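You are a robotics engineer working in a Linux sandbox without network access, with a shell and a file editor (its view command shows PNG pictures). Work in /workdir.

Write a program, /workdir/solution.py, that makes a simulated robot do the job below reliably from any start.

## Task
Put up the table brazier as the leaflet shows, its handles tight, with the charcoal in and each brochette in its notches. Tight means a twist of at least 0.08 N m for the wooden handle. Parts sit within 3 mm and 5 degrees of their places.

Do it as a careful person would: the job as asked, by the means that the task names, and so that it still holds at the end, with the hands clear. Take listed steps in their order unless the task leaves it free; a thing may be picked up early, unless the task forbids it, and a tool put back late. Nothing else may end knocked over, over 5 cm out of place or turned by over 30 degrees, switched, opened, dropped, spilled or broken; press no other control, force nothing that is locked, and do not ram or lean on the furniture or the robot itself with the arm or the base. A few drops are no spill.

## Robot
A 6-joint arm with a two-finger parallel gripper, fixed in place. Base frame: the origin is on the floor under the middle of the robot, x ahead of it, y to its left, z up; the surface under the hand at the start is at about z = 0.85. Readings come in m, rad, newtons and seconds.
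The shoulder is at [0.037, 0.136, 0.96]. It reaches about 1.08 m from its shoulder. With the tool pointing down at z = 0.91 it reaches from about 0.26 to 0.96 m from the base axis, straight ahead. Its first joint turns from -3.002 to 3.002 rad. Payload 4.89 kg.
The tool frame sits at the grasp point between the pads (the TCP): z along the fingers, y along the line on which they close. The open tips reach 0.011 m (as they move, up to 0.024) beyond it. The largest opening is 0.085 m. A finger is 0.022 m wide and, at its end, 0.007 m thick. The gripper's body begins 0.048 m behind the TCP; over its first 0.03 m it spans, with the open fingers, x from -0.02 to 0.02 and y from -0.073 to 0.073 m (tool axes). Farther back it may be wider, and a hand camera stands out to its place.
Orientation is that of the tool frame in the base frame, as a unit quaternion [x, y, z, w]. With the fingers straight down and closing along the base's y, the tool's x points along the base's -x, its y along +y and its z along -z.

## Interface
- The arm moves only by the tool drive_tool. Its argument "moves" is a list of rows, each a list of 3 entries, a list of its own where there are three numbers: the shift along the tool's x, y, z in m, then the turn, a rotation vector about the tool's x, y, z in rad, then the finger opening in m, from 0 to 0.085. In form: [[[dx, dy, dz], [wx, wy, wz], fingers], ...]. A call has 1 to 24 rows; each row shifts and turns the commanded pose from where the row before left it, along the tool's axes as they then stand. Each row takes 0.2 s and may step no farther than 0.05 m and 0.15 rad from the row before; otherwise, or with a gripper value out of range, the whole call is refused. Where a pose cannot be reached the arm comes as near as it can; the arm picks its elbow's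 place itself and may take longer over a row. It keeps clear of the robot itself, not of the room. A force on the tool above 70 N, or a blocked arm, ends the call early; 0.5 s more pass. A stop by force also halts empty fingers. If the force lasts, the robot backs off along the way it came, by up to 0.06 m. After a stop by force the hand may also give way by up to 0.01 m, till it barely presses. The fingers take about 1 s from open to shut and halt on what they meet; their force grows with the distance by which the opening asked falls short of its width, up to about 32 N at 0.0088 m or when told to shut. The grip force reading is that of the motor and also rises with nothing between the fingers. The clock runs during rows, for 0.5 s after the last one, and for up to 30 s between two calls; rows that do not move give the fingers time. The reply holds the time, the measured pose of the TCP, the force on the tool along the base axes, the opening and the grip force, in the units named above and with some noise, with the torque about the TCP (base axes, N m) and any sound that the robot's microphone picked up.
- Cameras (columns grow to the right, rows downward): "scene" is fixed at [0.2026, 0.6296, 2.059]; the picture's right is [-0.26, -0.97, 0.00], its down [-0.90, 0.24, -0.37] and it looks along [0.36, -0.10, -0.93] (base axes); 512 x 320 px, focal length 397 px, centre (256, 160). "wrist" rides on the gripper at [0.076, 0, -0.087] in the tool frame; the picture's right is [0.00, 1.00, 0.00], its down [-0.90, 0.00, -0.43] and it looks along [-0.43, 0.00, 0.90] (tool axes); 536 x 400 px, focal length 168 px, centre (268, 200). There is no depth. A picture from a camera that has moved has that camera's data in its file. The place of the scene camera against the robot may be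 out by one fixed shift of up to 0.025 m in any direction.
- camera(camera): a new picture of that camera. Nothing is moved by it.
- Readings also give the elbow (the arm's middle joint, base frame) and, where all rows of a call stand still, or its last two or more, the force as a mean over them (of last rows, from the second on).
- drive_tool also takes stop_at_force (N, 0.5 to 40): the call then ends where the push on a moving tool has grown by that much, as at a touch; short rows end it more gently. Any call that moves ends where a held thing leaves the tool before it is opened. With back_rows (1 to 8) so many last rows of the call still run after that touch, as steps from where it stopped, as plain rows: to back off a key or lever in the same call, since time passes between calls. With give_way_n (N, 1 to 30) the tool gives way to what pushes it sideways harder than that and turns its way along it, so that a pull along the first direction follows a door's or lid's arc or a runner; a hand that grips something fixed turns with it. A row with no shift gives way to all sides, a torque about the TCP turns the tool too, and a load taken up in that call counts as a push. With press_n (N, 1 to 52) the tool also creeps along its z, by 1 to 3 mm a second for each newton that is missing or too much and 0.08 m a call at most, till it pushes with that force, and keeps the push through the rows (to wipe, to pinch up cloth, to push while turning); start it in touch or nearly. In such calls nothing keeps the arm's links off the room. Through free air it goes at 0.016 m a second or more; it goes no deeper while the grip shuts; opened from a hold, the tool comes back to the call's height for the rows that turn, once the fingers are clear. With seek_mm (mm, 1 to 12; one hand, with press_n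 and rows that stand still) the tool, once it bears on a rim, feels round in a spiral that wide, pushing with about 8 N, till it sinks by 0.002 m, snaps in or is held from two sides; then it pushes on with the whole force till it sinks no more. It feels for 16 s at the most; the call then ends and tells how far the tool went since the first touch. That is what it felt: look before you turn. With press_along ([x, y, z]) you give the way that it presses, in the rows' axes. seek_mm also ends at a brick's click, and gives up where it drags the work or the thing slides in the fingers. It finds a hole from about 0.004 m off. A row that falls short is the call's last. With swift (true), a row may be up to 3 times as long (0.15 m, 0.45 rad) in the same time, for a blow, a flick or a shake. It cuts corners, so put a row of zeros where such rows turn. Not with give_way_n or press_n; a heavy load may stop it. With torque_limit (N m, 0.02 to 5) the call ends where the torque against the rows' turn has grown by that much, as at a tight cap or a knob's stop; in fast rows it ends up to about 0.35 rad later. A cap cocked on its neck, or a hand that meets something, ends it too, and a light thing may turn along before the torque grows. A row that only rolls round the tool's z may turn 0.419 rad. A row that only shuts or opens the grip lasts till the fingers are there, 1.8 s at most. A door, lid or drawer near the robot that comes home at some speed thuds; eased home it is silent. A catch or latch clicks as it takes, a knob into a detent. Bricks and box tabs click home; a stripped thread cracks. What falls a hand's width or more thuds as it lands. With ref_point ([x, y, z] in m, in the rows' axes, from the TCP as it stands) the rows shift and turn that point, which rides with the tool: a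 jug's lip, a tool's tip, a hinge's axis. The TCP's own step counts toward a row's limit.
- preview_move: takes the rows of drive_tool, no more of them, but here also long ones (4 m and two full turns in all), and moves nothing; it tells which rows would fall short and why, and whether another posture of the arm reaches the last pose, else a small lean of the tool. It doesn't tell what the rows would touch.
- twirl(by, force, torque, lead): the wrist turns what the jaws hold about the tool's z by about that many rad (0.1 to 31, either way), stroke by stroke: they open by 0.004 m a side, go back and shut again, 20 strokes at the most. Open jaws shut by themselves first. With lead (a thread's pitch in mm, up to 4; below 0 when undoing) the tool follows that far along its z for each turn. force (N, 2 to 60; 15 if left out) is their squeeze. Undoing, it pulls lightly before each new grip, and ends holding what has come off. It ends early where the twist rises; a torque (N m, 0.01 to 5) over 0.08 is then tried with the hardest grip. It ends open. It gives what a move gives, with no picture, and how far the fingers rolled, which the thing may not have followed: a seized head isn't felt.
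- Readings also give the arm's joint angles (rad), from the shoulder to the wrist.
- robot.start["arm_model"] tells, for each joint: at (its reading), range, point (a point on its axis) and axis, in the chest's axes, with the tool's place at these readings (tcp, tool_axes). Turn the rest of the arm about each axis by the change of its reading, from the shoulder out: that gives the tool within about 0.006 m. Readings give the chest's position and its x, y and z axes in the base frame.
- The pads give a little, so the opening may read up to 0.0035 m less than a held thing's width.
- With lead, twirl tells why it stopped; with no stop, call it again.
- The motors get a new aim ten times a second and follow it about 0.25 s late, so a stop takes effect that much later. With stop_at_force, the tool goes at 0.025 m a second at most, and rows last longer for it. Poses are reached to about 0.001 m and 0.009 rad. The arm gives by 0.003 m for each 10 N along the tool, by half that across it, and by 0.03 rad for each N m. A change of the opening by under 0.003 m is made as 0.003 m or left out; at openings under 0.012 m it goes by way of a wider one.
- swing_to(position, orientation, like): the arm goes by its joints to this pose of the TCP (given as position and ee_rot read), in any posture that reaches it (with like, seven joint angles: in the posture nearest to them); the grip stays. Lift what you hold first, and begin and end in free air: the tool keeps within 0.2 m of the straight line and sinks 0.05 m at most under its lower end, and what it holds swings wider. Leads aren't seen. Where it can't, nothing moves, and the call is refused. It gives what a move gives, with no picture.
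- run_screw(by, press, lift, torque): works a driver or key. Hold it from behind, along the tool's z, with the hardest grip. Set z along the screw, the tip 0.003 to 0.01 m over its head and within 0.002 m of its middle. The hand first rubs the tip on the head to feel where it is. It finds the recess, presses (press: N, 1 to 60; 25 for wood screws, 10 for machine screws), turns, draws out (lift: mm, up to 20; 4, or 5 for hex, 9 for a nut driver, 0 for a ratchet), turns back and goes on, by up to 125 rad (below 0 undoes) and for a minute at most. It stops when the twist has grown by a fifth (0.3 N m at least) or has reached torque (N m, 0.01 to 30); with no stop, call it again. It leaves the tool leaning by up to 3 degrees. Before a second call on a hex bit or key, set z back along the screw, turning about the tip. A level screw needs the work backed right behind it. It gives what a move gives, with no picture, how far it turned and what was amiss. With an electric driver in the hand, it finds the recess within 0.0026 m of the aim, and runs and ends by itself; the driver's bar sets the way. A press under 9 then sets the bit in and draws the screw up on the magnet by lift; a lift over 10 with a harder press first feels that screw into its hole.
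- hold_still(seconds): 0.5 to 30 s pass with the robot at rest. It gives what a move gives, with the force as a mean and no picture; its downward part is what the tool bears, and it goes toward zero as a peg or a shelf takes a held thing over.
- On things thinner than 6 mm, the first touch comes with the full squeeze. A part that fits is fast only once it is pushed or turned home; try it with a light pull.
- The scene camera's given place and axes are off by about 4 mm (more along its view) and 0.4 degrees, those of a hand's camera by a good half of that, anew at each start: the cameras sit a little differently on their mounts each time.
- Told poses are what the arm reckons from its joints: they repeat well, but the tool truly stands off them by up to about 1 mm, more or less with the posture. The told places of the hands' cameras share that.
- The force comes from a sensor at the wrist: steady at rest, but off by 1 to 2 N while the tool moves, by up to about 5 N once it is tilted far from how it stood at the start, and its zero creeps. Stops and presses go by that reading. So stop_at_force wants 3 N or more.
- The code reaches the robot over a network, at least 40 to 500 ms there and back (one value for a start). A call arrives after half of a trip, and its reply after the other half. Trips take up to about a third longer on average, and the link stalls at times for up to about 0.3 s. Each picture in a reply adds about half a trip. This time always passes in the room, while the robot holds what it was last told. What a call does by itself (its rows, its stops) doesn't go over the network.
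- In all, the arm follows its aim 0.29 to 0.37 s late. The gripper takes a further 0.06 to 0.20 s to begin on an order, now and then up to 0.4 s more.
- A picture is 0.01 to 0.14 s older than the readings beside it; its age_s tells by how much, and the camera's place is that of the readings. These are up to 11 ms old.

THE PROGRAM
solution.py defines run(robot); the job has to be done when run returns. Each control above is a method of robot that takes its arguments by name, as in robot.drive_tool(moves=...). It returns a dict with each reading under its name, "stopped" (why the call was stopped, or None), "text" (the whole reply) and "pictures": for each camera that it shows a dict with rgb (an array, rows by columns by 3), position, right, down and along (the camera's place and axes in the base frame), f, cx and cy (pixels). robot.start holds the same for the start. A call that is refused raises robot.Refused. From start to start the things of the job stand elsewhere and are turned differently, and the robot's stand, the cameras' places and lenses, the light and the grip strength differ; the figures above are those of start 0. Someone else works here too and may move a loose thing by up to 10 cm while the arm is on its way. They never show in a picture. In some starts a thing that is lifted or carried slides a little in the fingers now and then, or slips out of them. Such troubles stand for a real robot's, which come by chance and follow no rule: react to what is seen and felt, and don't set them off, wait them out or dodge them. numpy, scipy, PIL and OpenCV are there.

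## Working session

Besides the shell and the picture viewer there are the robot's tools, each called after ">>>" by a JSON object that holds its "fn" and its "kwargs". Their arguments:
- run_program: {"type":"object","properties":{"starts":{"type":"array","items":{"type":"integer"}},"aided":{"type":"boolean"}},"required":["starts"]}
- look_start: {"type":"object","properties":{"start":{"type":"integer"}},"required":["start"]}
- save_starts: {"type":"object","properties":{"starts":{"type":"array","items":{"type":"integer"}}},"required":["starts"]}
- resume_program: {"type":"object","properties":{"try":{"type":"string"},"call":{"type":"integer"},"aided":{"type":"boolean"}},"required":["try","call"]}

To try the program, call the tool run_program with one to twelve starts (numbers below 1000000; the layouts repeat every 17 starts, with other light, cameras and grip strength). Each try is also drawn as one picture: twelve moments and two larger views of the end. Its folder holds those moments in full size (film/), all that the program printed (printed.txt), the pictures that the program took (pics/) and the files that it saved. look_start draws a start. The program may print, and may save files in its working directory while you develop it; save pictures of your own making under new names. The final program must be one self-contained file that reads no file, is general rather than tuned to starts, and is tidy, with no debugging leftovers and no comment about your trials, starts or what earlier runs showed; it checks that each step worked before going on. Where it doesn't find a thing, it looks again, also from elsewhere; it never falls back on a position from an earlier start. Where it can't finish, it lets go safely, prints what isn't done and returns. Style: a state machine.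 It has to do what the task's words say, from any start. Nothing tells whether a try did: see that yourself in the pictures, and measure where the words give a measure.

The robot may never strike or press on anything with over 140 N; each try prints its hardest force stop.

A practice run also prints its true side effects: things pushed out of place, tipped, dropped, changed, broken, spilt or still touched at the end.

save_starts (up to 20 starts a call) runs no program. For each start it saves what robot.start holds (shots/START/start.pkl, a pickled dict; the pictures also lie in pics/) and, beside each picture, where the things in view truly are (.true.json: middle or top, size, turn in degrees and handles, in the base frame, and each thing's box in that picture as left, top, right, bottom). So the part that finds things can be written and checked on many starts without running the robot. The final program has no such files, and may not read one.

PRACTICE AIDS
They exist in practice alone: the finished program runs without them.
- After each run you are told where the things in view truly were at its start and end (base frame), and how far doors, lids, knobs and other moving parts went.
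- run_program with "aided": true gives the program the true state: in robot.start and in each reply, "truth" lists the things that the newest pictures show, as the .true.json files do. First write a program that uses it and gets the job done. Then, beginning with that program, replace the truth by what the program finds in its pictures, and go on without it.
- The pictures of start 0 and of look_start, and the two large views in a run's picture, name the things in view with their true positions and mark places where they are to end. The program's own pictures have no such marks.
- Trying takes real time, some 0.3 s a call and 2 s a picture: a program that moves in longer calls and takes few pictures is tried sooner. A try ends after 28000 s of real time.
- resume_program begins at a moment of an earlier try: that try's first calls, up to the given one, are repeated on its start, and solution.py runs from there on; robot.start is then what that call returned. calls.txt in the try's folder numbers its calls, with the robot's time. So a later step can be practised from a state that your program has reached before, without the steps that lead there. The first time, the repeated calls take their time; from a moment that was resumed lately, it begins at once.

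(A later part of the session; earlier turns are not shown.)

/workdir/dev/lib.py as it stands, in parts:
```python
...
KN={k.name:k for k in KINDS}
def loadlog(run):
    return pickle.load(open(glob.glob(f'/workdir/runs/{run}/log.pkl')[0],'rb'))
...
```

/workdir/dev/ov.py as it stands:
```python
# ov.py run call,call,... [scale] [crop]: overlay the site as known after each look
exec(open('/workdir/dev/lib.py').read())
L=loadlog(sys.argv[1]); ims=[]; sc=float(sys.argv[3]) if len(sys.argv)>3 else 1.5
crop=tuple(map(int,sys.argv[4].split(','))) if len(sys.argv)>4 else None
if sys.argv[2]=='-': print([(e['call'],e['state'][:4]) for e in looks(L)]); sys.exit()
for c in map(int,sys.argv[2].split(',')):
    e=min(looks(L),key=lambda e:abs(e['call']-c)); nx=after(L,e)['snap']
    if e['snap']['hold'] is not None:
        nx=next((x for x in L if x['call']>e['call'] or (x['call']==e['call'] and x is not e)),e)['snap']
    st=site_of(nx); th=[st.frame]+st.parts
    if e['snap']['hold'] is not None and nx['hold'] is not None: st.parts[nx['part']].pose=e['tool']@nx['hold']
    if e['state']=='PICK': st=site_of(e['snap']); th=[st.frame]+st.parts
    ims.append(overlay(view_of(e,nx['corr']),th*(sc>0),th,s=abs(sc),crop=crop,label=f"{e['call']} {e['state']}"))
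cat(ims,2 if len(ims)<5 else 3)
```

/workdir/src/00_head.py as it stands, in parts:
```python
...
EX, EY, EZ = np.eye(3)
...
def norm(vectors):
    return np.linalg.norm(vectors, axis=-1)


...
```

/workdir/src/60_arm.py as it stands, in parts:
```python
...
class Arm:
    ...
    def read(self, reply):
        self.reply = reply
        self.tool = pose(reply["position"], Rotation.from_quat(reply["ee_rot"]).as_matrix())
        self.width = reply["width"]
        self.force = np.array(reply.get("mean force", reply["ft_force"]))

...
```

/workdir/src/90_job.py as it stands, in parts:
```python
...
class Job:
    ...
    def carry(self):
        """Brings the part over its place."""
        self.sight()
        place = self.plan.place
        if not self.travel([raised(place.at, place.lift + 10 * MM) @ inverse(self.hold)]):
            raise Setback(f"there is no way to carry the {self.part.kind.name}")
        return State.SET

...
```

```bash
cd /workdir && ls runs/016_start8 && cut -c1-230 runs/016_start8/verbose.txt | head -150
```

```text
calls.txt
film
film.png
log.pkl
pics
printed.txt
solution.py
verbose.txt
   stop 17 stopped in row 9: the force on the tool chang [0.  0.5 0.6]
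survey 39 [] [591.3 464.8 892.5] t 160
44 step 0 ash pan [-60.5 446.1   7.5] tilt 1 merit 0.89 plan 6.9 lean 30 final 0 err [-0.   0.2 -0.5] t0 t 184
   held 54 [0.7 9.5] 10.6 sup 0.56 w 3.6 f 17 off [228.7  -3.5  28.5] err [ 0.2 -1.2  6.5] t5
   held 57 [-1.8 -1.3] -23.6 sup 0.56 w 4.0 f 18 off [ 9.5 -1.3 32.9] 
   stop 60 stopped in row 5: the force on the tool chang [1.  2.4 2.1]
!! 67 EXAMINE the ash pan is not where it was
81 step 0 ash pan [-303.1  451.1   -4.3] tilt 0 merit 0.84 plan 1.3 lean 10 final 1 err [ 0.4  0.5 -0.2] t0 t 276
   held 90 [-0.1 -0.1] 0.1 sup 0.69 w 3.2 f 17 off [-302.9  452.1  -24.5] err [ 0.1  0.1 -0.5] t2
   held 93 [ 0.4 -0. ] 0.0 sup 0.69 w 3.2 f 17 off [-0.2 -0.  59.9] err [ 0.8 -0.  -0.1] t0
   stop 97 stopped in row 12: the force on the tool chan [-0.8  0.1 -1.6]
   held 98 [0.1 0. ] -0.0 sup 0.72 w 3.2 f 16 off [ 0.2  1.7 -0.5] err [ 0.2  0.7 -0.5] t0
   check 104 [-0.3  1.9  0. ] 0.1 true [0. 2. 0.] 0
109 step 1 grate [-78.3 302.   10.9] tilt 0 merit 0.84 plan 1.2 lean 0 final 1 err [ 0.   0.1 -0.1] t0 t 343
   held 117 [-0.2 -0.1] 0.0 sup 0.81 w 4.0 f 18 off [-77.4 302.1 -26.6] err [ 0.6  0.1 -0.6] t0
   held 121 [0.3 0.1] 0.0 sup 0.56 w 4.0 f 18 off [ 0.2  0.4 45.6] err [ 0.2  0.4 -0.4] t0
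   stop 124 stopped in row 12: the force on the tool chan [-0.6  0.7 -2.2]
   held 125 [-0.2 -0.3] -0.1 sup 0.61 w 4.0 f 18 off [ 0.8  0.2 -0.1] err [ 0.8  0.2 -0.1] t0
   check 131 [0.5 0.6 0.1] 0.2 true [0. 0. 0.] 0
135 step 2 briquette [-95.8 -78.9  10.8] tilt 0 merit 0.80 plan 0.3 lean 0 final 1 err [0.1 0.2 0.8] t0 t 414
   held 143 [-0. -0.] 0.0 sup 0.82 w 26.6 f 7 off [-119.7  -11.6  -29.9] err [-0.  -0.2  0.7] t0
   held 147 [0.1 0.1] -0.0 sup 0.75 w 26.6 f 7 off [ 0.4 -0.1 24. ] err [0.1 0.4 0.6] t0
   held 152 [0.1 0.1] -0.0 sup 0.66 w 26.6 f 7 off [-0.2 -0.1  0.5] err [0.5 0.4 1.1] t0
   check 158 [0.2 0.2 0. ] 0.0 true [-0.5  0.  -0.5] 0
163 step 3 briquette [-99.9  -4.3  11. ] tilt 0 merit 0.80 plan 0.8 lean 0 final 1 err [ 0.1 -0.2  1. ] t0 t 477
   held 171 [0.3 0.1] -0.0 sup 0.73 w 26.6 f 8 off [-123.9   -5.1  -29. ] err [ 0.1 -0.6  0.6] t0
   held 174 [ 0.2 -1.4] -0.0 sup 0.72 w 26.6 f 7 off [ 0.4  0.3 38.2] err [ 0.4 -0.3 -0.3] t0
   held 178 [0.1 0.2] 0.2 sup 0.60 w 26.6 f 7 off [ 0.2 -0.3 -0.1] err [0.2 0.1 0.4] t0
   check 184 [0.6 0.2 0. ] 0.0 true [ 0.5  0.  -0.5] 0
189 step 4 briquette [-109.   165.7   10.8] tilt 0 merit 0.86 plan 0.2 lean 0 final 1 err [ 0.2 -0.1  0.8] t0 t 540
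   held 197 [-0.1 -0.1] -0.0 sup 0.68 w 26.3 f 7 off [-132.8   97.4  -29.4] err [ 0.5 -0.2  1.2] t0
   held 200 [-0.1 -0.1] -0.0 sup 0.74 w 26.3 f 8 off [ 0.2  0.  23.1] err [-0.4  0.5  0.7] t0
   held 204 [ 0.4 -0.4] 0.3 sup 0.65 w 26.3 f 7 off [ 0.8 -0.1 -0.1] err [0.1 0.4 0.5] t0
   check 210 [1.2 0.3 0. ] 0.0 true [ 1.5  0.  -0.5] 0
215 step 5 briquette [-181.   -53.3   -0.8] tilt 0 merit 0.83 plan 0.1 lean 0 final 1 err [-0.1 -0.1  1.3] t0 t 601
   held 223 [-0.1 -0.1] -0.0 sup 0.70 w 26.6 f 7 off [-157.7   14.1  -42.2] err [-0.1 -0.2  0.4] t0
   held 226 [-0.  -0.1] -0.0 sup 0.67 w 26.6 f 7 off [-0.4  0.1 24.7] err [ 0.2 -0.2  0.3] t0
   stop 229 stopped in row 12: the force on the tool chan [-1.4  0.7  0.7]
   held 230 [ 2.7 -3.8] 2.0 sup 0.75 w 26.6 f 7 off [ 2.9  1.7 -3.1] err [ 2.5  1.4 -2.5] t0
   held 236 [ 1.4 -3.2] 3.0 sup 0.72 w 26.6 f 7 off [ 2.6  1.8 -3.1] err [ 5.2  2.5 -6.5] t2
   held 241 [ 0.1 -1. ] 0.0 sup 0.57 w 26.6 f 7 off [ 0.3  0.1 -1.7] err [ 5.   2.8 -7. ] t5
!! 247 CHECK the briquette is off its place by 4.6 mm and 11.9 degrees
252 step 5 briquette [-26.  -68.7  63.3] tilt 13 merit 0.56 plan 0.3 lean 0 final 1 err [-0.1  0.3  0.3] t13 t 681
   held 261 [-0.2 -0.2] -0.0 sup 0.60 w 26.3 f 8 off [-2.9 -1.7 23.4] err [-0.2  0.   1. ] t12
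   held 263 [0.2 0.1] -0.0 sup 0.69 w 26.3 f 8 off [-0.4  0.7 24.8] err [0.2 0.4 0.4] t0
   held 267 [ 2.3 -3.8] 2.4 sup 0.76 w 26.3 f 8 off [ 2.9  2.1 -3.5] err [ 3.5  1.7 -2.9] t0
   held 273 [ 1.7 -3.9] 2.6 sup 0.67 w 26.3 f 8 off [ 1.5  1.1 -2.9] err [ 5.1  2.8 -7.3] t3
   held 279 [ 0.5 -1.4] 2.3 sup 0.65 w 26.3 f 8 off [ 1.1  0.3 -2.3] err [ 6.8  2.9 -8.7] t6
!! 280 SET the briquette does not go into its place
   held 282 [-0. -0.] -0.0 sup 0.43 w 26.3 f 8 off [ 4.   1.6 31.1] err [ 5.9  3.9 -8.7] t6
   held 284 [-0.2 -0.1] -0.0 sup 0.45 w 26.3 f 8 off [-0.4  0.2 26.4] err [ 4.5  1.5 -9.3] t21
295 step 5 briquette [-28.8 -70.8  65. ] tilt 23 merit 0.61 plan 0.6 lean 0 final 1 err [0.1 0.3 1. ] t22 t 785
   held 303 [-0.1 -0.1] 0.0 sup 0.51 w 26.6 f 7 off [-6.1 -3.5 24.3] err [-0.5  0.1 -0.1] t22
   held 305 [0. 0.] 0.0 sup 0.71 w 26.6 f 7 off [-0.1  0.9 25.5] err [-0.4  0.6  0.1] t2
   held 311 [ 2.3 -3.4] 2.9 sup 0.78 w 26.6 f 8 off [ 3.7  2.5 -3.4] err [ 3.4  2.2 -3.8] t1
   held 318 [ 0.4 -1.3] 2.0 sup 0.73 w 26.6 f 7 off [ 1.6  0.8 -1.7] err [ 4.2  2.5 -5.1] t2
   held 325 [ 0.4 -1.4] 1.6 sup 0.65 w 26.6 f 7 off [ 0.4  0.2 -2.4] err [ 5.1  2.9 -6.7] t4
!! 326 SET the briquette does not go into its place
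   held 328 [-0.  0.] -0.0 sup 0.49 w 26.6 f 8 off [ 5.8  4.6 29. ] err [ 4.9  2.8 -5.9] t4
   held 330 [-0.1 -0. ] -0.0 sup 0.40 w 26.6 f 7 off [ 0.3 -0.  27.1] err [ 2.4  0.2 -7.8] t29
341 step 5 briquette [-30.7 -71.7  66. ] tilt 29 merit 0.59 plan 0.6 lean 0 final 1 err [0.3 0.3 1. ] t28 t 881
   held 350 [0.3 0.2] -0.0 sup 0.51 w 26.6 f 8 off [-7.9 -3.4 25.1] err [-0.2 -0.7  0.7] t29
   held 352 [0.5 0.3] -0.0 sup 0.64 w 26.6 f 8 off [ 1.1  0.5 26.6] err [-0.3  0.2  0.2] t1
   held 358 [ 2.9 -3.9] 2.1 sup 0.76 w 26.6 f 8 off [ 3.2  2.4 -3.4] err [ 2.8  1.1 -3.8] t1
   stop 364 stopped in row 12: the force on the tool chan [0.2 1.3 0.5]
   held 365 [ 1.9 -3.6] 2.2 sup 0.69 w 26.3 f 7 off [ 2.3  0.6 -3.6] err [ 5.9  3.3 -7. ] t4 drift [-0.7  0.1 -0.1]
   held 370 [ 0.4 -1.3] 2.1 sup 0.68 w 26.3 f 7 off [ 0.1  0.4 -2.1] err [ 6.8  3.1 -8.4] t6 drift [-0.8  0.1 -0.1]
!! 371 SET the briquette does not go into its place
   held 373 [-0.1 -0.1] -0.0 sup 0.37 w 26.3 f 7 off [ 7.4  5.1 27.9] err [ 6.7  3.4 -8.1] t6
   held 375 None
385 step 5 briquette [-31.8 -71.8  65.8] tilt 33 merit 0.66 plan 0.7 lean 0 final 1 err [0.2 0.2 0.8] t32 t 971
   held 394 [-0. -0.] -0.0 sup 0.57 w 26.6 f 7 off [-8.7 -4.9 24.5] err [-0.1 -0.2  0.1] t32 drift [-0.7 -0.3  0. ]
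   held 396 [0.4 0.3] -0.0 sup 0.65 w 26.6 f 7 off [ 0.3 -0.4 23.9] err [-0.   0.3 -0.5] t1
   held 400 [-0.1 -0. ] -0.0 sup 0.59 w 26.6 f 7 off [-0.7 -1.2 -0.2] err [-0.  -0.5 -0.6] t1
   check 407 [-0.5 -0.6  0. ] 0.0 true [-0.5  0.  -0.5] 0
411 step 6 briquette [-181.  -108.1   -1.2] tilt 0 merit 0.81 plan 0.8 lean 0 final 1 err [-0.1  0.1  0.9] t0 t 1029
   held 418 [-0.  -0.1] -0.0 sup 0.74 w 26.6 f 8 off [-158.1 -109.   -41.8] err [-0.1 -0.3  0.8] t0
   held 420 [0.1 0.1] -0.0 sup 0.53 w 26.6 f 7 off [ 0.3 -0.3 35.6] err [0.3 0.4 0.2] t0
   held 426 [ 0.4 -0.2] 0.1 sup 0.68 w 26.6 f 7 off [ 0.1 -0.3  0.2] err [0.1 0.4 0.8] t0
   check 432 [ 0.5 -0.   0. ] 0.0 true [ 0.5  0.  -0.5] 0
436 step 7 briquette [-176.8  115.9   -0.9] tilt 0 merit 0.85 plan 0.3 lean 0 final 1 err [0.3 0.1 1.1] t0 t 1086
   held 443 [-0.1 -0.1] -0.0 sup 0.77 w 26.6 f 8 off [-154.2   47.4  -42.1] err [0.1 0.1 0.5] t0
   held 446 [-0.1 -0.1] -0.0 sup 0.71 w 26.6 f 7 off [-0.2  0.3 24.5] err [0.1 0.  0.1] t0 drift [-1.  -0.   0.3]
   held 450 [0.1 0.2] 0.0 sup 0.71 w 26.6 f 7 off [-1.4 -0.6  0.3] err [-0.1  0.1  0.9] t0
   check 457 [-0.9  0.3  0. ] 0.0 true [-0.5  0.  -0.5] 0
463 step 8 end plate [-68.3 207.   30.3] tilt 2 merit 0.88 plan 0.6 lean 0 final 1 err [-0.1  0.1  0.3] t2 t 1143
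   held 471 [ 0. -0.] 0.0 sup 0.85 w 2.9 f 17 off [-68.1  91.1  -9.9] err [-0.   0.6  0.1] t2
   held 475 [-0.  0.] 0.0 sup 0.78 w 2.9 f 17 off [ 0.2 -0.5 59.6] err [0.3 0.  0.6] t0
   held 480 [-0.1 -0.2] -0.1 sup 0.79 w 2.9 f 16 off [0.3 0.5 0.3] err [0.5 0.  0.3] t0
   check 486 [0.3 0.4 0. ] 0.0 true [0.  0.5 0. ] 0
492 step 9 end plate [ -67.5 -209.3   30.8] tilt 2 merit 0.87 plan 0.3 lean 0 final 1 err [ 0.3 -0.2  0.8] t2 t 1214
   held 502 [-0. -0.] 0.0 sup 0.78 w 2.9 f 16 off [-67.6 -93.7  -9.5] err [ 0.3 -0.2  0.5] t2
   held 506 [-0. -0.] 0.0 sup 0.53 w 2.9 f 16 off [ 0.7  0.  60.1] err [0.6 0.5 1.1] t0
   stop 511 stopped in row 12: the force on the tool chan [-0.7  2.   1.8]
   held 512 [-0.  -0.8] 0.1 sup 0.70 w 2.9 f 16 off [ 0.3 -0.3  0.1] err [0.1 0.2 0.1] t0
   check 519 [ 0.3 -0.3  0. ] 0.0 true [ 0.  -0.5  0. ] 0
524 step 10 notched side [101.6 120.3  30.4] tilt 1 merit 0.86 plan 1.9 lean 0 final 1 err [0.7 0.2 0.4] t2 t 1290
   held 531 [  0.  -11.5] -0.0 sup 0.65 w 2.9 f 17 off [ 50.7 119.8 -21.2] err [  0.2  -0.3 -11.2] t1
   held 534 [-0.1 -0. ] -0.0 sup 0.47 w 2.9 f 16 off [-0.4 -0.1 81. ] err [  0.1   0.8 -11. ] t0
   held 540 [-0.5  1.1] 0.1 sup 0.53 w 2.9 f 17 off [ 0.9 -0.1 -0.1] err [  0.4  -0.2 -10.1] t0
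   check 546 [-0.2 -0.9  0. ] 0.0 true [-0.5 -1.   0. ] 0
550 step 11 notched side [ 101.5 -119.8   30.3] tilt 2 merit 0.83 plan 2.0 lean 0 final 1 err [0.4 0.1 0.3] t2 t 1360
   held 558 [0.1 0. ] 0.0 sup 0.72 w 2.9 f 17 off [ 151.8 -120.1  -10. ] err [ 0.3 -0.1 -0. ] t1
   held 562 [-0.1 -0. ] 0.0 sup 0.48 w 2.9 f 16 off [ 0.4  0.1 81.8] err [0.9 0.1 0.8] t0
   held 567 [-0.  0.] 0.0 sup 0.76 w 2.9 f 16 off [0.1 0.4 0.3] err [0.6 0.4 0.4] t0
   check 573 [-0.3  0.4  0. ] 0.0 true [-0.5  0.   0. ] 0
578 step 12 handle [ -98.3 -255.8   15.2] tilt 91 merit 0.76 plan 5.5 lean 55 final 0  t 1434
   held 586 [0.3 0.2] 0.0 sup 0.58 w 29.5 f 21 off [101.6 -16.   25. ] 
   held 591 [-1.6 -2.3] 1.0 sup 0.59 w 29.5 f 21 off [-1.9 -0.5 23.6] 
602 step 12 handle [-199.  -239.7   10.9] tilt 0 merit 0.69 plan 0.2 lean 0 final 1  t 1481
   held 611 [0.1 0. ] 0.0 sup 0.74 w 29.5 f 21 off [-199.6 -399.6  -21.7] 
   held 615 [0.2 0.1] 0.0 sup 0.62 w 29.5 f 21 off [ 0.4 -0.3 32.7] 
   stop 619 stopped in row 4: the force on the tool chang [-1.9  1.8  0.7]
   seat [-0.  -0.1  4.4]
   stop 620 the twist at the wrist rose to the torque ask [-0.9  0.   0.6]
t: 1461.5
position: [0.5915, 0.6248, 0.9431]
ee_rot: [0.463, 0.886, -0.001, 0.002]
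ft_force: [-0.9, 0.0, 0.6]
mean force: [-0.94, -0.12, 0.63]
wrist_torque: [0.02, -0.16, -0.02]
width: 0.0443
finger_force: 0.0
joint angles: [0.703, 0.857, 0.0, 0.85, 1.707, 1.576, 1.667]
elbow: [0.3, 0.2131, 1.2379]
chest position: [0.0001, -0.0002, 0.9601]
chest axes: [[1.0, 0.0, 0.0], [0.0, 1.0, 0.0], [0.0, 0.0, 1.0]]
fingers rolled: 18.029
strokes: 8
stopped: the twist at the wrist rose to the torque asked for
   check 626 [-0.6 -0.   0. ] 0.0 true None None
631 step 13 handle [-144.9 -418.3    2.8] tilt 92 merit 0.81 plan 3.4 lean 0 final 0  t 1628
   held 640 [0.2 0.1] 0.0 sup 0.65 w 29.5 f 21 off [  51.7 -268.5   19.2] 
   held 642 [-0.2 -0.1] 0.0 sup 0.69 w 29.5 f 21 off [-0.4  0.4 23.9] 
652 step 13 handle [-197.  -146.8    3.5] tilt 92 merit 0.90 plan 4.0 lean 55 final 0  t 1674
   held 660 [0.1 0. ] 0.0 sup 0.55 w 29.2 f 21 off [ 3.   3.1 12. ] 
   held 664 [-2.2  0.8] -0.0 sup 0.51 w 29.2 f 21 off [-0.2 -0.5 26.2] 
   stop 668 stopped in row 9: the force on the tool chang [-0.6  0.   1.8]
675 step 13 handle [-201.2 -151.1   10.9] tilt 0 merit 0.71 plan 0.3 lean 0 final 1  t 1723
   held 685 [ 0.  -0.1] 0.0 sup 0.70 w 29.5 f 21 off [-201.2    9.1  -22. ] 
   held 687 [0.1 0.1] 0.0 sup 0.57 w 29.5 f 21 off [-0.6  0.2 31.5] 
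   stop 691 stopped in row 6: the force on the tool chang [-1.8 -1.3  0.7]
   seat [ 0.5 -0.4  4.3]
   stop 692 the twist at the wrist rose to the torque ask [-1.4  0.3  0.4]
t: 1704.0
position: [0.5919, 0.3045, 0.9425]
ee_rot: [0.593, 0.805, 0.002, -0.002]
ft_force: [-1.4, 0.3, 0.4]
mean force: [-1.53, 0.53, 0.41]
wrist_torque: [-0.03, -0.19, -0.05]
```

View /workdir/runs/016_start8/film.png

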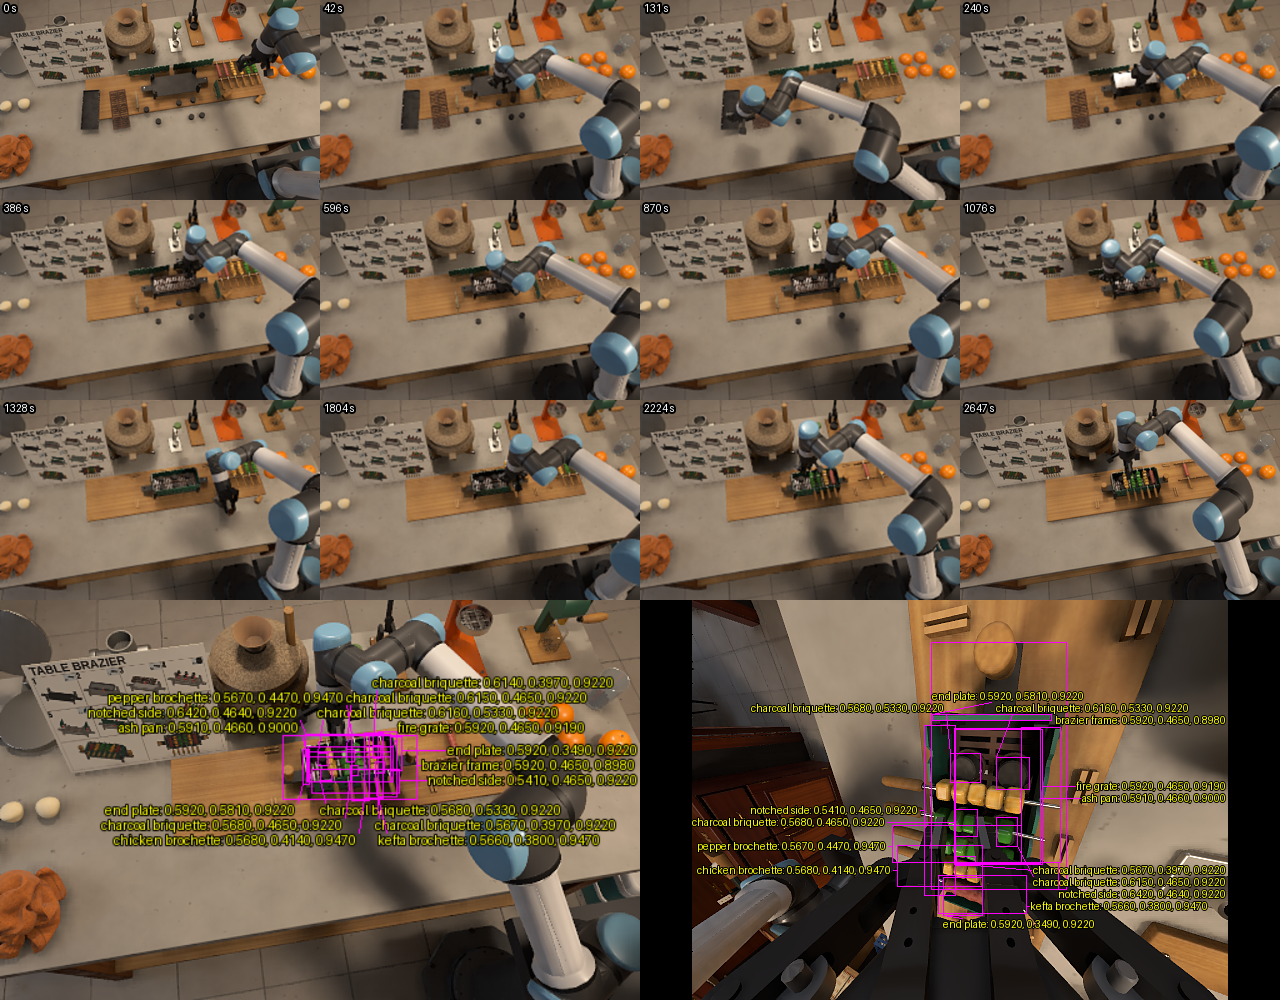

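```bash
cd /workdir && cut -c1-200 runs/016_start8/verbose.txt | tail -n +158 | head -70; python3 dev/ov.py 016_start8 226,230,236,241 2.2 150,170,390,340
```

```text
strokes: 8
stopped: the twist at the wrist rose to the torque asked for
   check 698 [0.4 0.3 1.5] 0.0 true None None
703 step 14 kefta brochette [  24.2 -251.9   15.8] tilt 90 merit 0.51 plan 1.2 lean 0 final 1 err [ 0.9  0.1 -0.2] t0 t 1857
   held 710 [ 1.  -6.7] 6.7 sup 0.54 w 11.5 f 21 off [  49.2 -167.3  -48.6] err [4.2 0.8 0.7] t0
   held 714 [ 0.6 -2.8] 0.0 sup 0.59 w 11.5 f 20 off [ 0.   0.3 29.8] err [ 4.   0.3 -1.9] t8
   held 718 [0.9 0.4] -0.2 sup 0.51 w 11.5 f 20 off [ 1.4  0.2 -0.2] err [ 4.4  0.2 -4.9] t6
   check 724 [-2.2  0.5  0. ] 0.3 true [-4.   0.  -0.3] 0
728 step 15 chicken brochette [  23.1 -329.8   15.8] tilt 89 merit 0.57 plan 1.5 lean 0 final 1 err [-0.3  0.1 -0.2] t0 t 1915
   held 735 [ 3.9 -5.3] 0.6 sup 0.64 w 11.9 f 21 off [  49.1 -278.6  -54. ] err [ 4.1  0.5 -4.7] t0 drift [ 0.4  0.6 -0.5]
   held 738 [-0.1 -0.1] 0.0 sup 0.69 w 11.9 f 20 off [ 0.3 -0.  32.6] err [ 3.3 -0.  -5.1] t2
   held 742 [-0.7  0.6] -0.1 sup 0.54 w 11.9 f 21 off [-0.6 -0.1 -0.3] err [ 3.4 -0.1 -4. ] t2
!! 748 CHECK the chicken brochette is off its place by 3.8 mm and 0.1 degrees
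752 step 15 chicken brochette [-26.2 -51.5  86.4] tilt 90 merit 0.63 plan 2.3 lean 0 final 1 err [-0.2  0.5  1.4] t0 t 1968
   held 759 [ 2.9 -6.4] 0.7 sup 0.70 w 11.9 f 21 off [-1.3 -1.6 14.8] err [ 2.6 -0.6 -3.9] t0
   held 761 [-0. -0.] -0.0 sup 0.59 w 11.9 f 21 off [-0.1 -0.2 33.6] err [ 2.9 -0.2 -4.1] t4
   held 765 [ 0. -0.] -0.0 sup 0.54 w 11.9 f 21 off [ 0.1 -0.5 -1.7] err [ 2.  -0.5 -4.4] t4
!! 771 CHECK the chicken brochette is off its place by 3.4 mm and 0.2 degrees
775 step 15 chicken brochette [-25.8 -51.   86. ] tilt 90 merit 0.63 plan 2.1 lean 0 final 1 err [-0.9  0.1  1. ] t0 t 2017
   held 783 [ 4.5 -5.7] 0.5 sup 0.62 w 11.9 f 21 off [ 0.2 -0.2 14.7] err [ 3.2 -0.1 -5. ] t0 drift [ 0.7 -0.1 -0.1]
   held 785 [-0.  -0.1] 0.0 sup 0.67 w 11.9 f 20 off [-1.  -0.6 33.9] err [ 2.9  0.4 -4.8] t1
   held 789 [-0.1 -0.1] -0.0 sup 0.56 w 11.9 f 21 off [-0.  -0.2 -1.6] err [ 2.9 -0.2 -4.3] t1
!! 795 CHECK the chicken brochette is off its place by 3.5 mm and 0.2 degrees
799 step 15 chicken brochette [-25.8 -51.   85.8] tilt 90 merit 0.64 plan 2.5 lean 0 final 1 err [-0.8  0.   0.8] t0 t 2072
   held 805 [ 2.9 -5.4] 0.2 sup 0.63 w 11.9 f 21 off [-1.1 -0.6 15.5] err [ 1.9 -0.5 -4.2] t0
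   held 807 [0.1 0. ] -0.0 sup 0.66 w 11.9 f 22 off [-0.4 -0.  32.9] err [ 2.5  0.  -3.8] t6 drift [ 0.7 -0.1 -0.2]
   held 812 [-0.  -0.1] -0.0 sup 0.53 w 11.9 f 21 off [ 0.9  0.  -0.8] err [ 1.9  0.1 -4.5] t6 drift [ 0.8 -0.1 -0.2]
   check 818 [-2.2  0.4  0. ] 0.3 true [-2.   0.  -0.3] 0
822 step 16 pepper brochette [  23.5 -408.1   14.1] tilt 88 merit 0.56 plan 1.6 lean 0 final 1 err [ 0.  -0.2 -1.9] t0 t 2133
   held 831 [ 3.9 -4.3] 0.9 sup 0.65 w 11.9 f 21 off [  49.4 -390.6  -51.6] err [ 4.4  0.4 -5.3] t0
   held 835 [0. 0.] 0.0 sup 0.69 w 11.9 f 21 off [ 0.6  0.5 33.1] err [ 3.6  0.5 -4.6] t3
   held 839 [0.1 0.1] -0.0 sup 0.57 w 11.9 f 21 off [-0.2  0.9 -1.1] err [ 3.8 -0.1 -4.8] t3
!! 845 CHECK the pepper brochette is off its place by 3.5 mm and 0.2 degrees
849 step 16 pepper brochette [-27.8 -16.9  85.3] tilt 90 merit 0.66 plan 2.1 lean 0 final 1 err [-0.8  0.1  0.3] t0 t 2200
   held 856 [ 3.7 -5.5] 0.7 sup 0.62 w 11.9 f 21 off [-2.2  0.4 14.2] err [ 2.8  0.4 -4.5] t0
   held 858 [-0. -0.] 0.0 sup 0.64 w 11.9 f 20 off [-0.2  0.3 33.4] err [ 2.8  0.3 -4.3] t1
   held 863 [-0.1 -0.1] -0.0 sup 0.53 w 11.9 f 21 off [ 0.1 -0.7 -1.2] err [ 2.1  0.4 -4.9] t1
   check 869 [-2.  -0.5 -0. ] 0.4 true [-2.  -1.  -0.3] 0
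873 step 17 pepper brochette [  22.4 -446.9   15.8] tilt 89 merit 0.64 plan 2.6 lean 0 final 1  t 2258
   held 881 [ 4.1 -5.3] 0.8 sup 0.63 w 11.9 f 20 off [  48.7 -465.4  -53.5] 
   held 885 [0.2 0.1] -0.0 sup 0.66 w 11.9 f 21 off [-0.1  0.2 34.2] 
   held 891 [-0.2 -0.1] -0.0 sup 0.62 w 11.9 f 21 off [-0.3 -0.1 -0.8] 
!! 897 CHECK the pepper brochette is off its place by 3.7 mm and 0.1 degrees
901 step 17 pepper brochette [-26.8  17.   84.8] tilt 90 merit 0.66 plan 2.3 lean 0 final 1  t 2329
!! 903 PICK the pepper brochette has been moved
907 step 17 pepper brochette [-27.4  17.2  84. ] tilt 89 merit 0.66 plan 2.1 lean 0 final 1  t 2344
   held 915 [ 4.6 -3.8] 0.4 sup 0.68 w 11.9 f 20 off [-0.7 -0.3 15.6] 
   held 917 [0. 0.] 0.0 sup 0.71 w 11.9 f 21 off [-0.1 -0.2 33.4] 
   held 922 [-0.1 -0.1] -0.0 sup 0.52 w 11.9 f 21 off [-0.3 -0.1 -0.4] 
!! 928 CHECK the pepper brochette is off its place by 2.6 mm and 0.0 degrees
932 step 17 pepper brochette [-25.8  17.3  86.2] tilt 90 merit 0.65 plan 2.0 lean 0 final 1  t 2409
   held 940 [ 2.9 -5.8] 0.9 sup 0.69 w 11.9 f 21 off [-0.2  0.2 15.5] 
   held 942 [0.2 0.1] 0.0 sup 0.61 w 11.9 f 20 off [-0.1 -0.2 34. ] 
   held 947 [-0.1 -0.1] -0.0 sup 0.54 w 11.9 f 21 off [ 0.2 -0.1 -1.3] 
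!! 953 CHECK the pepper brochette is off its place by 2.9 mm and 0.5 degrees
957 step 17 pepper brochette [-24.8  17.3  85.9] tilt 90 merit 0.65 plan 2.2 lean 0 final 1  t 2471
   held 965 [ 2.8 -5.3] 1.2 sup 0.69 w 11.9 f 21 off [ 0.1  0.1 16.3] 
   held 967 [-0.2 -0.1] 0.0 sup 0.51 w 11.9 f 21 off [-0.1  0.7 33.7] 
   held 972 [ 4.8 -5.3] -1.0 sup 0.69 w 11.9 f 20 off [ 4.3 -0.3 -6.7] 
   held 978 [0.2 0. ] -0.1 sup 0.67 w 11.9 f 21 off [ 0.3 -0.5  0.1] 
   check 984 [-0.4  0.3 -0. ] 0.2 true None None
988 step 18 chicken brochette [  22.2 -368.8   16.3] tilt 90 merit 0.65 plan 1.2 lean 0 final 1  t 2543
   held 996 [ 4.8 -4.7] -0.2 sup 0.52 w 11.9 f 21 off [  48.  -419.6  -54.1] 
   held 1000 [ 0. -0.] 0.0 sup 0.69 w 11.9 f 21 off [ 0.3  0.2 33.7] 
   held 1005 [-0.3  0.7] -0.0 sup 0.61 w 11.9 f 20 off [-0.1 -0.2 -0.3] 
!! 1011 CHECK the chicken brochette is off its place by 2.8 mm and 0.0 degrees
1015 step 18 chicken brochette [-25.6  50.9  85.8] tilt 89 merit 0.60 plan 2.2 lean 0 final 1  t 2606
   held 1022 [ 4.1 -5.6] -0.3 sup 0.68 w 11.9 f 21 off [ 0.  -0.5 14.6] 
   held 1024 [0.1 0. ] -0.0 sup 0.66 w 11.9 f 21 off [ 0.4 -0.1 33.6] 
   held 1029 [ 0. -0.] -0.0 sup 0.65 w 11.9 f 21 off [ 0.5 -0.4 -1.1] 
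```

View /workdir/v/o.png

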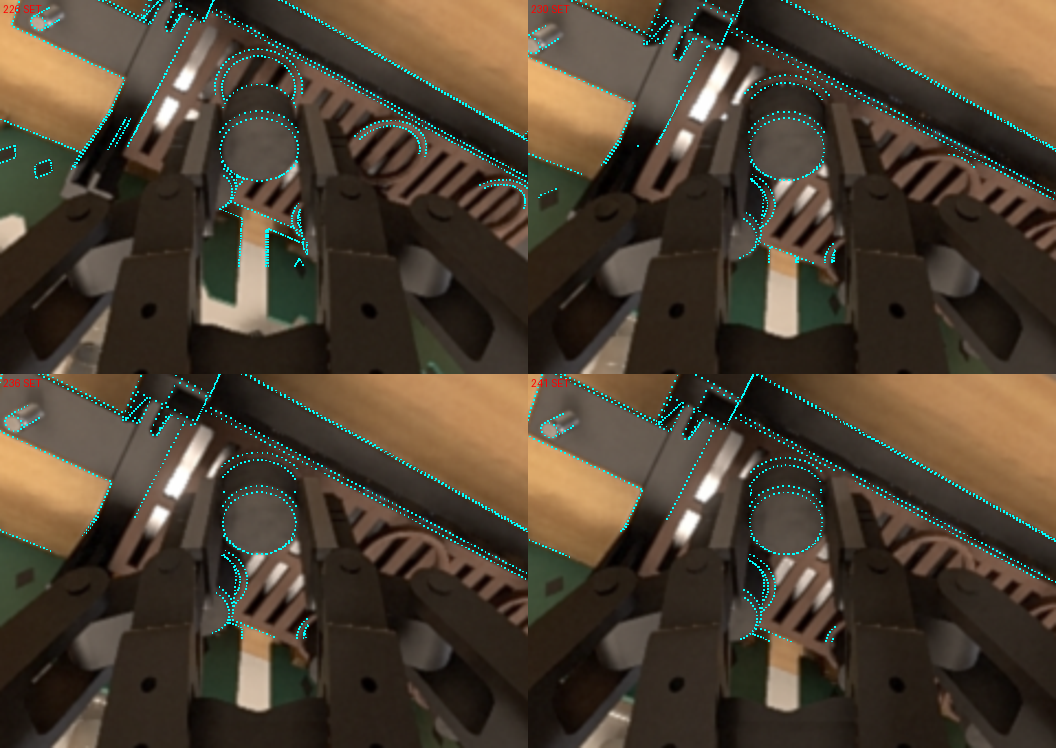

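```bash
cd /workdir && ls runs | tr '\n' ' '; cat > dev/t17.py <<'EOF'
# true in-hand displacement against the hold at the grip
exec(open('/workdir/dev/lib.py').read())
np.set_printoptions(precision=1)
for run in sys.argv[1:]:
    L=loadlog(run); h0=None; n=0; big=0
    for e in L:
        sn=e['snap']
        if not sn: continue
        if e['kind']=='state' and e['state']=='CARRY' and prev=='PICK': h0=sn['hold']; n+=1; row=[]
        if e['kind']=='state':
            if h0 is not None and sn['hold'] is None:
                if any(norm(r[1])>2.0 for r in row): print(run,name,' | '.join('%d %s t%s'%r for r in row))
                h0=None
            prev=e['state']
        if e['kind']=='look' and h0 is not None and sn['hold'] is not None:
            name=sn['parts'][sn['part']][0]; k=KN[name]; f=sn['frame'][:3,3]; off=np.r_[np.round((f[:2]-(.642,.365))/.025)*.025+(.642,.365),.892]-f
            P=e['tool']@h0; m=carry(P,k.shape.middle)+off
            c=[x for x in e['truth'] or [] if name in x['name'] and norm(np.array(x['centre'])-m)<0.03]
            if c:
                t=min(c,key=lambda x:norm(np.array(x['centre'])-m)); d=(np.array(t['centre'])-m)*1e3
                ax=e['tool'][:3,1]; hx=np.cross(ax,EZ); row.append((e['call'],np.array([d@hx,d@ax,d[2]]),t.get('tilt')))
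    print(run,'carries',n)
EOF
python3 dev/t17.py $(ls runs | grep -E '^01[2-6]' | while read r; do [ -f runs/$r/log.pkl ] && echo $r; done) 2>&1 | cut -c1-260
```

```text
002_start1 003_start0 004_start14 005_start14 006_start14 007_start14 008_start14 008_start6 009_start1 009_start10 009_start11 009_start13 009_start2 009_start3 009_start4 009_start5 009_start6 009_start7 009_start8 009_start9 010_start0 010_start8 011_start0 011_start8 012_start0 013_start0 014_start0 014_start3 014_start8 015_start0 016_start0 016_start3 016_start8 014_start0 ash pan 51 [ 0.5 -0.1  0.2] t1 | 54 [ 0.5  0.  -5.8] t3 | 59 [ 2.   0.9 -3.1] t12 | 63 [ 2.1 -1.2 -8.1] t11 | 68 [ 0.2  0.3 -3.5] t11 | 73 [ 1.   0.2 -2.8] t4 | 76 [ 1.6 -0.3 -4.6] t5 | 79 [ 1.9 -1.1 -5.1] t4
014_start0 ash pan 95 [-2.5 -0.6  0.5] t1 | 98 [-3.7  0.6  1.2] t1 | 102 [-3.2  0.6  1. ] t1
014_start0 carries 3
014_start3 ash pan 51 [-0.9  0.1  1.8] t0 | 55 [-0.5  0.2  2.4] t1 | 59 [0.1 0.2 2.4] t1 | 66 [-0.2 -0.4  2.4] t0 | 73 [-0.7  0.3  2.5] t0
014_start3 grate 92 [-0.2  1.2 -0.1] t0 | 96 [ 0.9 -0.4 -3.8] t0 | 100 [ 1.   0.3 -3.5] t0
014_start3 carries 2
014_start8 ash pan 53 [ 1.4  1.2 -9.2] t5 | 56 [  2.7   0.2 -11. ] t6
014_start8 briquette 164 [-1.4 -0.6 -2.3] t5 | 166 [-0.9 -0.4 -2. ] t3 | 170 [-1.9 -0.3 -2.7] t3 | 176 [-1.8 -0.3 -2.1] t4
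014_start8 briquette 195 [-0.5  0.6 -1.9] t17 | 197 [ 0.3 -0.2 -1.6] t7 | 202 [-0.3 -0.1 -1.4] t6
014_start8 briquette 221 [ 0.5 -0.3 -1.3] t0 | 223 [-0.6 -0.9 -1.8] t9 | 227 [ 0.3 -0.3 -2.2] t9 | 232 [ 0.2 -0.4 -2.4] t9 | 237 [ 0.1 -0.8 -2.1] t9 | 243 [ 0.2 -0.2 -1.5] t6 | 246 [ 0.4  0.  -2.2] t6 | 248 [-0.2 -0.4 -1.9] t8
014_start8 briquette 267 [ 0.  -0.6 -2.3] t9 | 269 [ 0.  -0.2 -2.4] t8 | 275 [ 0.  -0.1 -2.5] t8 | 280 [ 0.  -0.6 -2.3] t8 | 285 [-0.4 -0.  -1.7] t5 | 292 [-0.3 -0.1 -1.8] t5 | 295 [ 0.4 -0.5 -1.6] t5 | 297 [ 0.  -0.1 -2.5] t19
014_start8 carries 9
015_start0 carries 0
016_start0 carries 11
016_start3 ash pan 51 [-0.6  0.   2.3] t0 | 55 [-0.6  0.   2.5] t2 | 59 [-0.1  0.3  2.9] t2
016_start3 briquette 269 [ 0.5  1.  -1.6] t0 | 271 [ 0.5  1.2 -1.8] t0 | 275 [ 0.2  1.3 -0.8] t0
016_start3 briquette 321 [-0.   0.8 -1.9] t0 | 323 [ 0.7  0.4 -1.9] t0 | 327 [-0.   0.9 -2. ] t0
016_start3 briquette 346 [ 2.1  0.2 -2.6] t0 | 348 [ 2.5  0.2 -2. ] t13 | 354 [ 3.1  0.1 -2.6] t13 | 359 [ 2.9  0.6 -1.9] t11
016_start3 briquette 461 [-0.7  0.3 -1.6] t0 | 463 [ 0.6  0.8 -1.9] t0 | 467 [-0.8  0.7 -1.9] t0
016_start3 end plate 520 [-0.7  0.2  0.3] t2 | 523 [-0.3  0.8  0.4] t1 | 525 [0.  0.7 0.3] t0 | 528 [-0.1  1.2 -3.9] t2
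016_start3 carries 28
016_start8 ash pan 54 [ 1.7  1.  -8.9] t5 | 57 [  1.7   1.4 -16.2] t6
016_start8 kefta brochette 710 [-0.8 -0.7  0.3] t0 | 714 [-0.3 -0.3 -0.4] t8 | 718 [ 0.1 -0.2  2.8] t6
016_start8 pepper brochette 831 [-0.1 -0.2  2.1] t0 | 835 [ 0.6 -0.5  1.2] t3 | 839 [0.5 0.1 1.5] t3
016_start8 carries 38
```

```bash
cd /workdir && cut -c1-190 runs/016_start3/verbose.txt | awk '$1>=515 || $2>=515 || $1=="stop" || $1=="text"' | grep -v -E '^(position|ee_rot|ft_f|mean|wrist_t|joint|elbow|chest|width|finger_)' | sed -n '/^5[0-9][0-9] step/,$p' | head -70; cat runs/016_start3/printed.txt | tail -20
```

```text
510 step 8 end plate [-68.4 206.8  28.7] tilt 2 merit 0.89 plan 0.5 lean 0 final 1 err [-0.  -0.1 -1.3] t2 t 1245
   held 520 [ 0. -0.] 0.0 sup 0.47 w 2.7 f 36 off [-67.5  91.3  -7.3] err [ 0.7 -0.2 -0.3] t2
   held 523 None
!! 523 SET the end plate has shifted in the fingers
   held 525 None
   held 528 None
   stop 531 stopped in row 8: the force on the tool chang [ 0.3 -0.3 -0.2]
537 step 8 end plate [-68.9 206.5  30.4] tilt 3 merit 0.88 plan 0.5 lean 0 final 1 err [-0.6 -0.4  0.4] t4 t 1304
   held 546 [0. 0.] 0.0 sup 0.40 w 2.7 f 36 off [-68.9  91.1  -9.3] err [ 0.3 -0.4  0.7] t3 drift [ 0.8 -0.1  0.1]
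   held 549 [-0.  0.] 0.0 sup 0.33 w 2.7 f 36 off [ 0.7  0.1 59.1] err [-0.1 -0.4  1.1] t0
   stop 551 stopped in row 16: the force on the tool chan [-0.1 -1.5 -1.9]
   held 552 [ 0. -0.] -0.0 sup 0.45 w 2.7 f 36 off [ 0.   0.2 16.5] err [ 0.2 -0.3  0.5] t0
   stop 555 stopped in row 11: the force on the tool chan [ 0.2 -0.6 -1.3]
   held 556 None
!! 556 SET the end plate has shifted in the fingers
   held 558 [0. 0.] 0.0 sup 0.36 w 2.7 f 36 off [ 69.1 -90.8  79.2] err [-0.5 -1.2  0.6] t0
   held 561 [0. 0.] 0.0 sup 0.53 w 2.7 f 36 off [ 0.1  1.  24. ] err [-0.5 -0.4  0.4] t4
573 step 8 end plate [-68.6 206.9  30.6] tilt 3 merit 0.90 plan 0.5 lean 0 final 1 err [ 0.8 -0.   0.6] t3 t 1389
   held 582 [ 0. -0.] 0.0 sup 0.54 w 2.7 f 36 off [-68.5  91.   -9.7] err [ 0.7 -0.5  0.3] t3
   held 585 None
!! 585 SET the end plate has shifted in the fingers
   held 587 [-0.  0.] 0.0 sup 0.45 w 2.7 f 36 off [ 68.7 -90.5 109.6] err [ 0.5 -0.5  0.3] t0
   held 590 [0. 0.] 0.0 sup 0.81 w 2.7 f 35 off [-0.7  0.5 23.8] err [ 0.1 -0.5 -0.6] t3
600 step 8 end plate [-68.4 206.9  30.7] tilt 3 merit 0.86 plan 0.5 lean 0 final 1 err [-0.1  0.   0.7] t3 t 1449
   held 608 [-0. -0.] 0.0 sup 0.80 w 2.7 f 36 off [-68.4  91.8  -9.2] err [ 0.7 -0.7  0.8] t3
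   held 611 [-0. -0.] -0.0 sup 0.41 w 2.7 f 36 off [ 0.2 -0.1 59.9] err [ 0.4 -0.6 -0.1] t0
   held 617 [-0. -0.] 0.0 sup 0.37 w 2.7 f 36 off [-0.2 -0.4  0.5] err [ 0.  -0.9  0.5] t0
   check 624 [-0.1 -0.7  0.6] 2.9 true [ 0.  -0.5  0. ] 3
630 step 9 end plate [ -67.7 -209.2   30.8] tilt 2 merit 0.82 plan 0.2 lean 0 final 1 err [-0.1 -0.1  0.8] t2 t 1514
   held 640 [ 0. -0.] 0.0 sup 0.58 w 2.7 f 35 off [-68.2 -93.7  -9.6] err [-0.4 -0.2  0.4] t2
   held 643 [-0. -0.] -0.0 sup 0.45 w 2.7 f 36 off [-0.1 -0.3 59.3] err [-0.3 -0.8  0.3] t0
   stop 646 stopped in row 11: the force on the tool chan [ 0.3 -0.1 -0.5]
   held 647 [ 0.2 -1.1] 0.1 sup 0.66 w 2.7 f 36 off [ 0.2 -0.1  0.1] err [ 0.  -0.6  0.1] t1
   check 655 [-0.   0.5  0. ] 0.2 true [0.  0.5 0. ] 0
659 step 10 notched side [ 101.5 -119.9   30.6] tilt 1 merit 0.83 plan 2.0 lean 0 final 1 err [ 0.3 -0.1  0.6] t2 t 1576
   held 668 [ 0.1 -0. ] 0.0 sup 0.54 w 2.7 f 36 off [  50.6 -120.    -9.1] err [ 0.1 -0.1  0.9] t1
   held 672 [-0.  0.] -0.0 sup 0.69 w 2.7 f 36 off [ 0.4  0.3 80.4] err [-0.1  0.2  0.4] t0
   held 679 [-0. -0.] -0.0 sup 0.73 w 2.7 f 36 off [0.1 1.  0.8] err [-0.4 -0.1  0.8] t0
   check 685 [0.1 1.2 0. ] 0.2 true [-0.5  1.   0. ] 0
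690 step 11 notched side [101.4 120.2  30.4] tilt 1 merit 0.86 plan 3.9 lean 20 final 1 err [0.6 0.1 0.4] t2 t 1663
   held 698 [-2.5 -7.9] 0.0 sup 0.53 w 2.7 f 36 off [151.7 120.1 -18.1] err [ 0.2 -0.8 -8.1] t2
   held 702 [0. 0.] -0.0 sup 0.54 w 2.7 f 36 off [ 0.6 -0.1 81. ] err [ 0.1 -0.1 -8. ] t0
   held 707 [-0.2  1. ] 0.0 sup 0.61 w 2.7 f 36 off [ 0.7  0.5 -0. ] err [ 0.2 -0.4 -7. ] t0
   check 713 [1.2 0.6 0.1] 0.0 true [0.5 1.  0. ] 0
718 step 12 handle [-171.6 -285.6    2.7] tilt 91 merit 0.86 plan 4.9 lean 55 final 0  t 1739
   held 728 [0.1 0.1] 0.0 sup 0.51 w 29.3 f 41 off [ 28.5 -15.8  11.5] 
   held 733 [-2.2  1.4] -0.0 sup 0.52 w 29.3 f 41 off [-0.2 -0.2 26.9] 
   stop 736 stopped in row 10: the force on the tool chan [-1.5 -0.4 -1. ]
742 step 12 handle [-200.6 -269.1   10. ] tilt 0 merit 0.74 plan 0.3 lean 0 final 1  t 1784
   held 751 [-0.3 -0.3] 0.0 sup 0.62 w 29.6 f 41 off [-201.5 -429.2  -23.4] 
   held 755 [0.3 0.1] 0.0 sup 0.61 w 29.6 f 40 off [ 0.5 -0.2 34. ] 
   stop 759 stopped in row 10: the force on the tool chan [ 0.5 -0.1 -1.4]
   seat [-0.4 -0.2  5.4]
   stop 760 the twist at the wrist rose to the torque ask [ 0.9  0.2 -1. ]
t: 1808.1
fingers rolled: 18.466
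strokes: 8
stopped: the twist at the wrist rose to the torque asked for
   check 767 [-0.6  0.3  0. ] 0.0 true None None
772 step 13 handle [-175.3 -357.3    2.9] tilt 92 merit 0.91 plan 4.7 lean 55 final 0  t 1924
   held 781 [-0.3 -1.4] 0.0 sup 0.69 w 29.3 f 40 off [24.2  3.5 11.5] 
   held 786 [1.4 1. ] -0.0 sup 0.77 w 29.3 f 41 off [ 0.   0.  25.6] 
796 step 13 handle [-199.8 -359.1   10.3] tilt 0 merit 0.72 plan 0.4 lean 0 final 1  t 1971
   held 804 [0.2 0.1] 0.0 sup 0.68 w 29.6 f 40 off [-200.5 -198.9  -22.6] 
   held 806 [0.4 0.3] 0.0 sup 0.60 w 29.6 f 40 off [ 1.  -0.3 32.2] 
   stop 811 stopped in row 5: the force on the tool chang [-0.3 -2.2 -0.9]
   seat [ 0.6 -0.3  4.1]
   stop 812 the twist at the wrist rose to the torque ask [ 0.5  0.1 -0.9]
t: 2001.3
fingers rolled: 18.85
201 step 5 CHECK the briquette is off its place by 2.9 mm and 10.5 degrees
256 step 6 CHECK the briquette is off its place by 2.8 mm and 0.0 degrees
281 step 6 CHECK the briquette is off its place by 3.7 mm and 14.6 degrees
305 step 6 CHECK the briquette is off its place by 4.5 mm and 12.8 degrees
333 step 6 CHECK the briquette is off its place by 4.6 mm and 0.0 degrees
396 step 7 CHECK the briquette is off its place by 2.8 mm and 0.0 degrees
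420 step 7 CHECK the briquette is off its place by 3.7 mm and 0.0 degrees
448 step 7 CHECK the briquette is off its place by 4.1 mm and 14.4 degrees
474 step 7 CHECK the briquette is off its place by 4.3 mm and 0.0 degrees
523 step 8 SET the end plate has shifted in the fingers
556 step 8 SET the end plate has shifted in the fingers
585 step 8 SET the end plate has shifted in the fingers
828 step 14 PICK the kefta brochette is not in the fingers
863 step 14 EXAMINE the kefta brochette is not where it was
895 step 14 EXAMINE the kefta brochette is not where it was
927 step 14 EXAMINE the kefta brochette is not where it was
966 step 14 PICK the kefta brochette is not in the fingers
981 step 14 EXAMINE the kefta brochette is not where it was
end 981 undone [14, 15, 16, 17, 18, 19] t 2494
```

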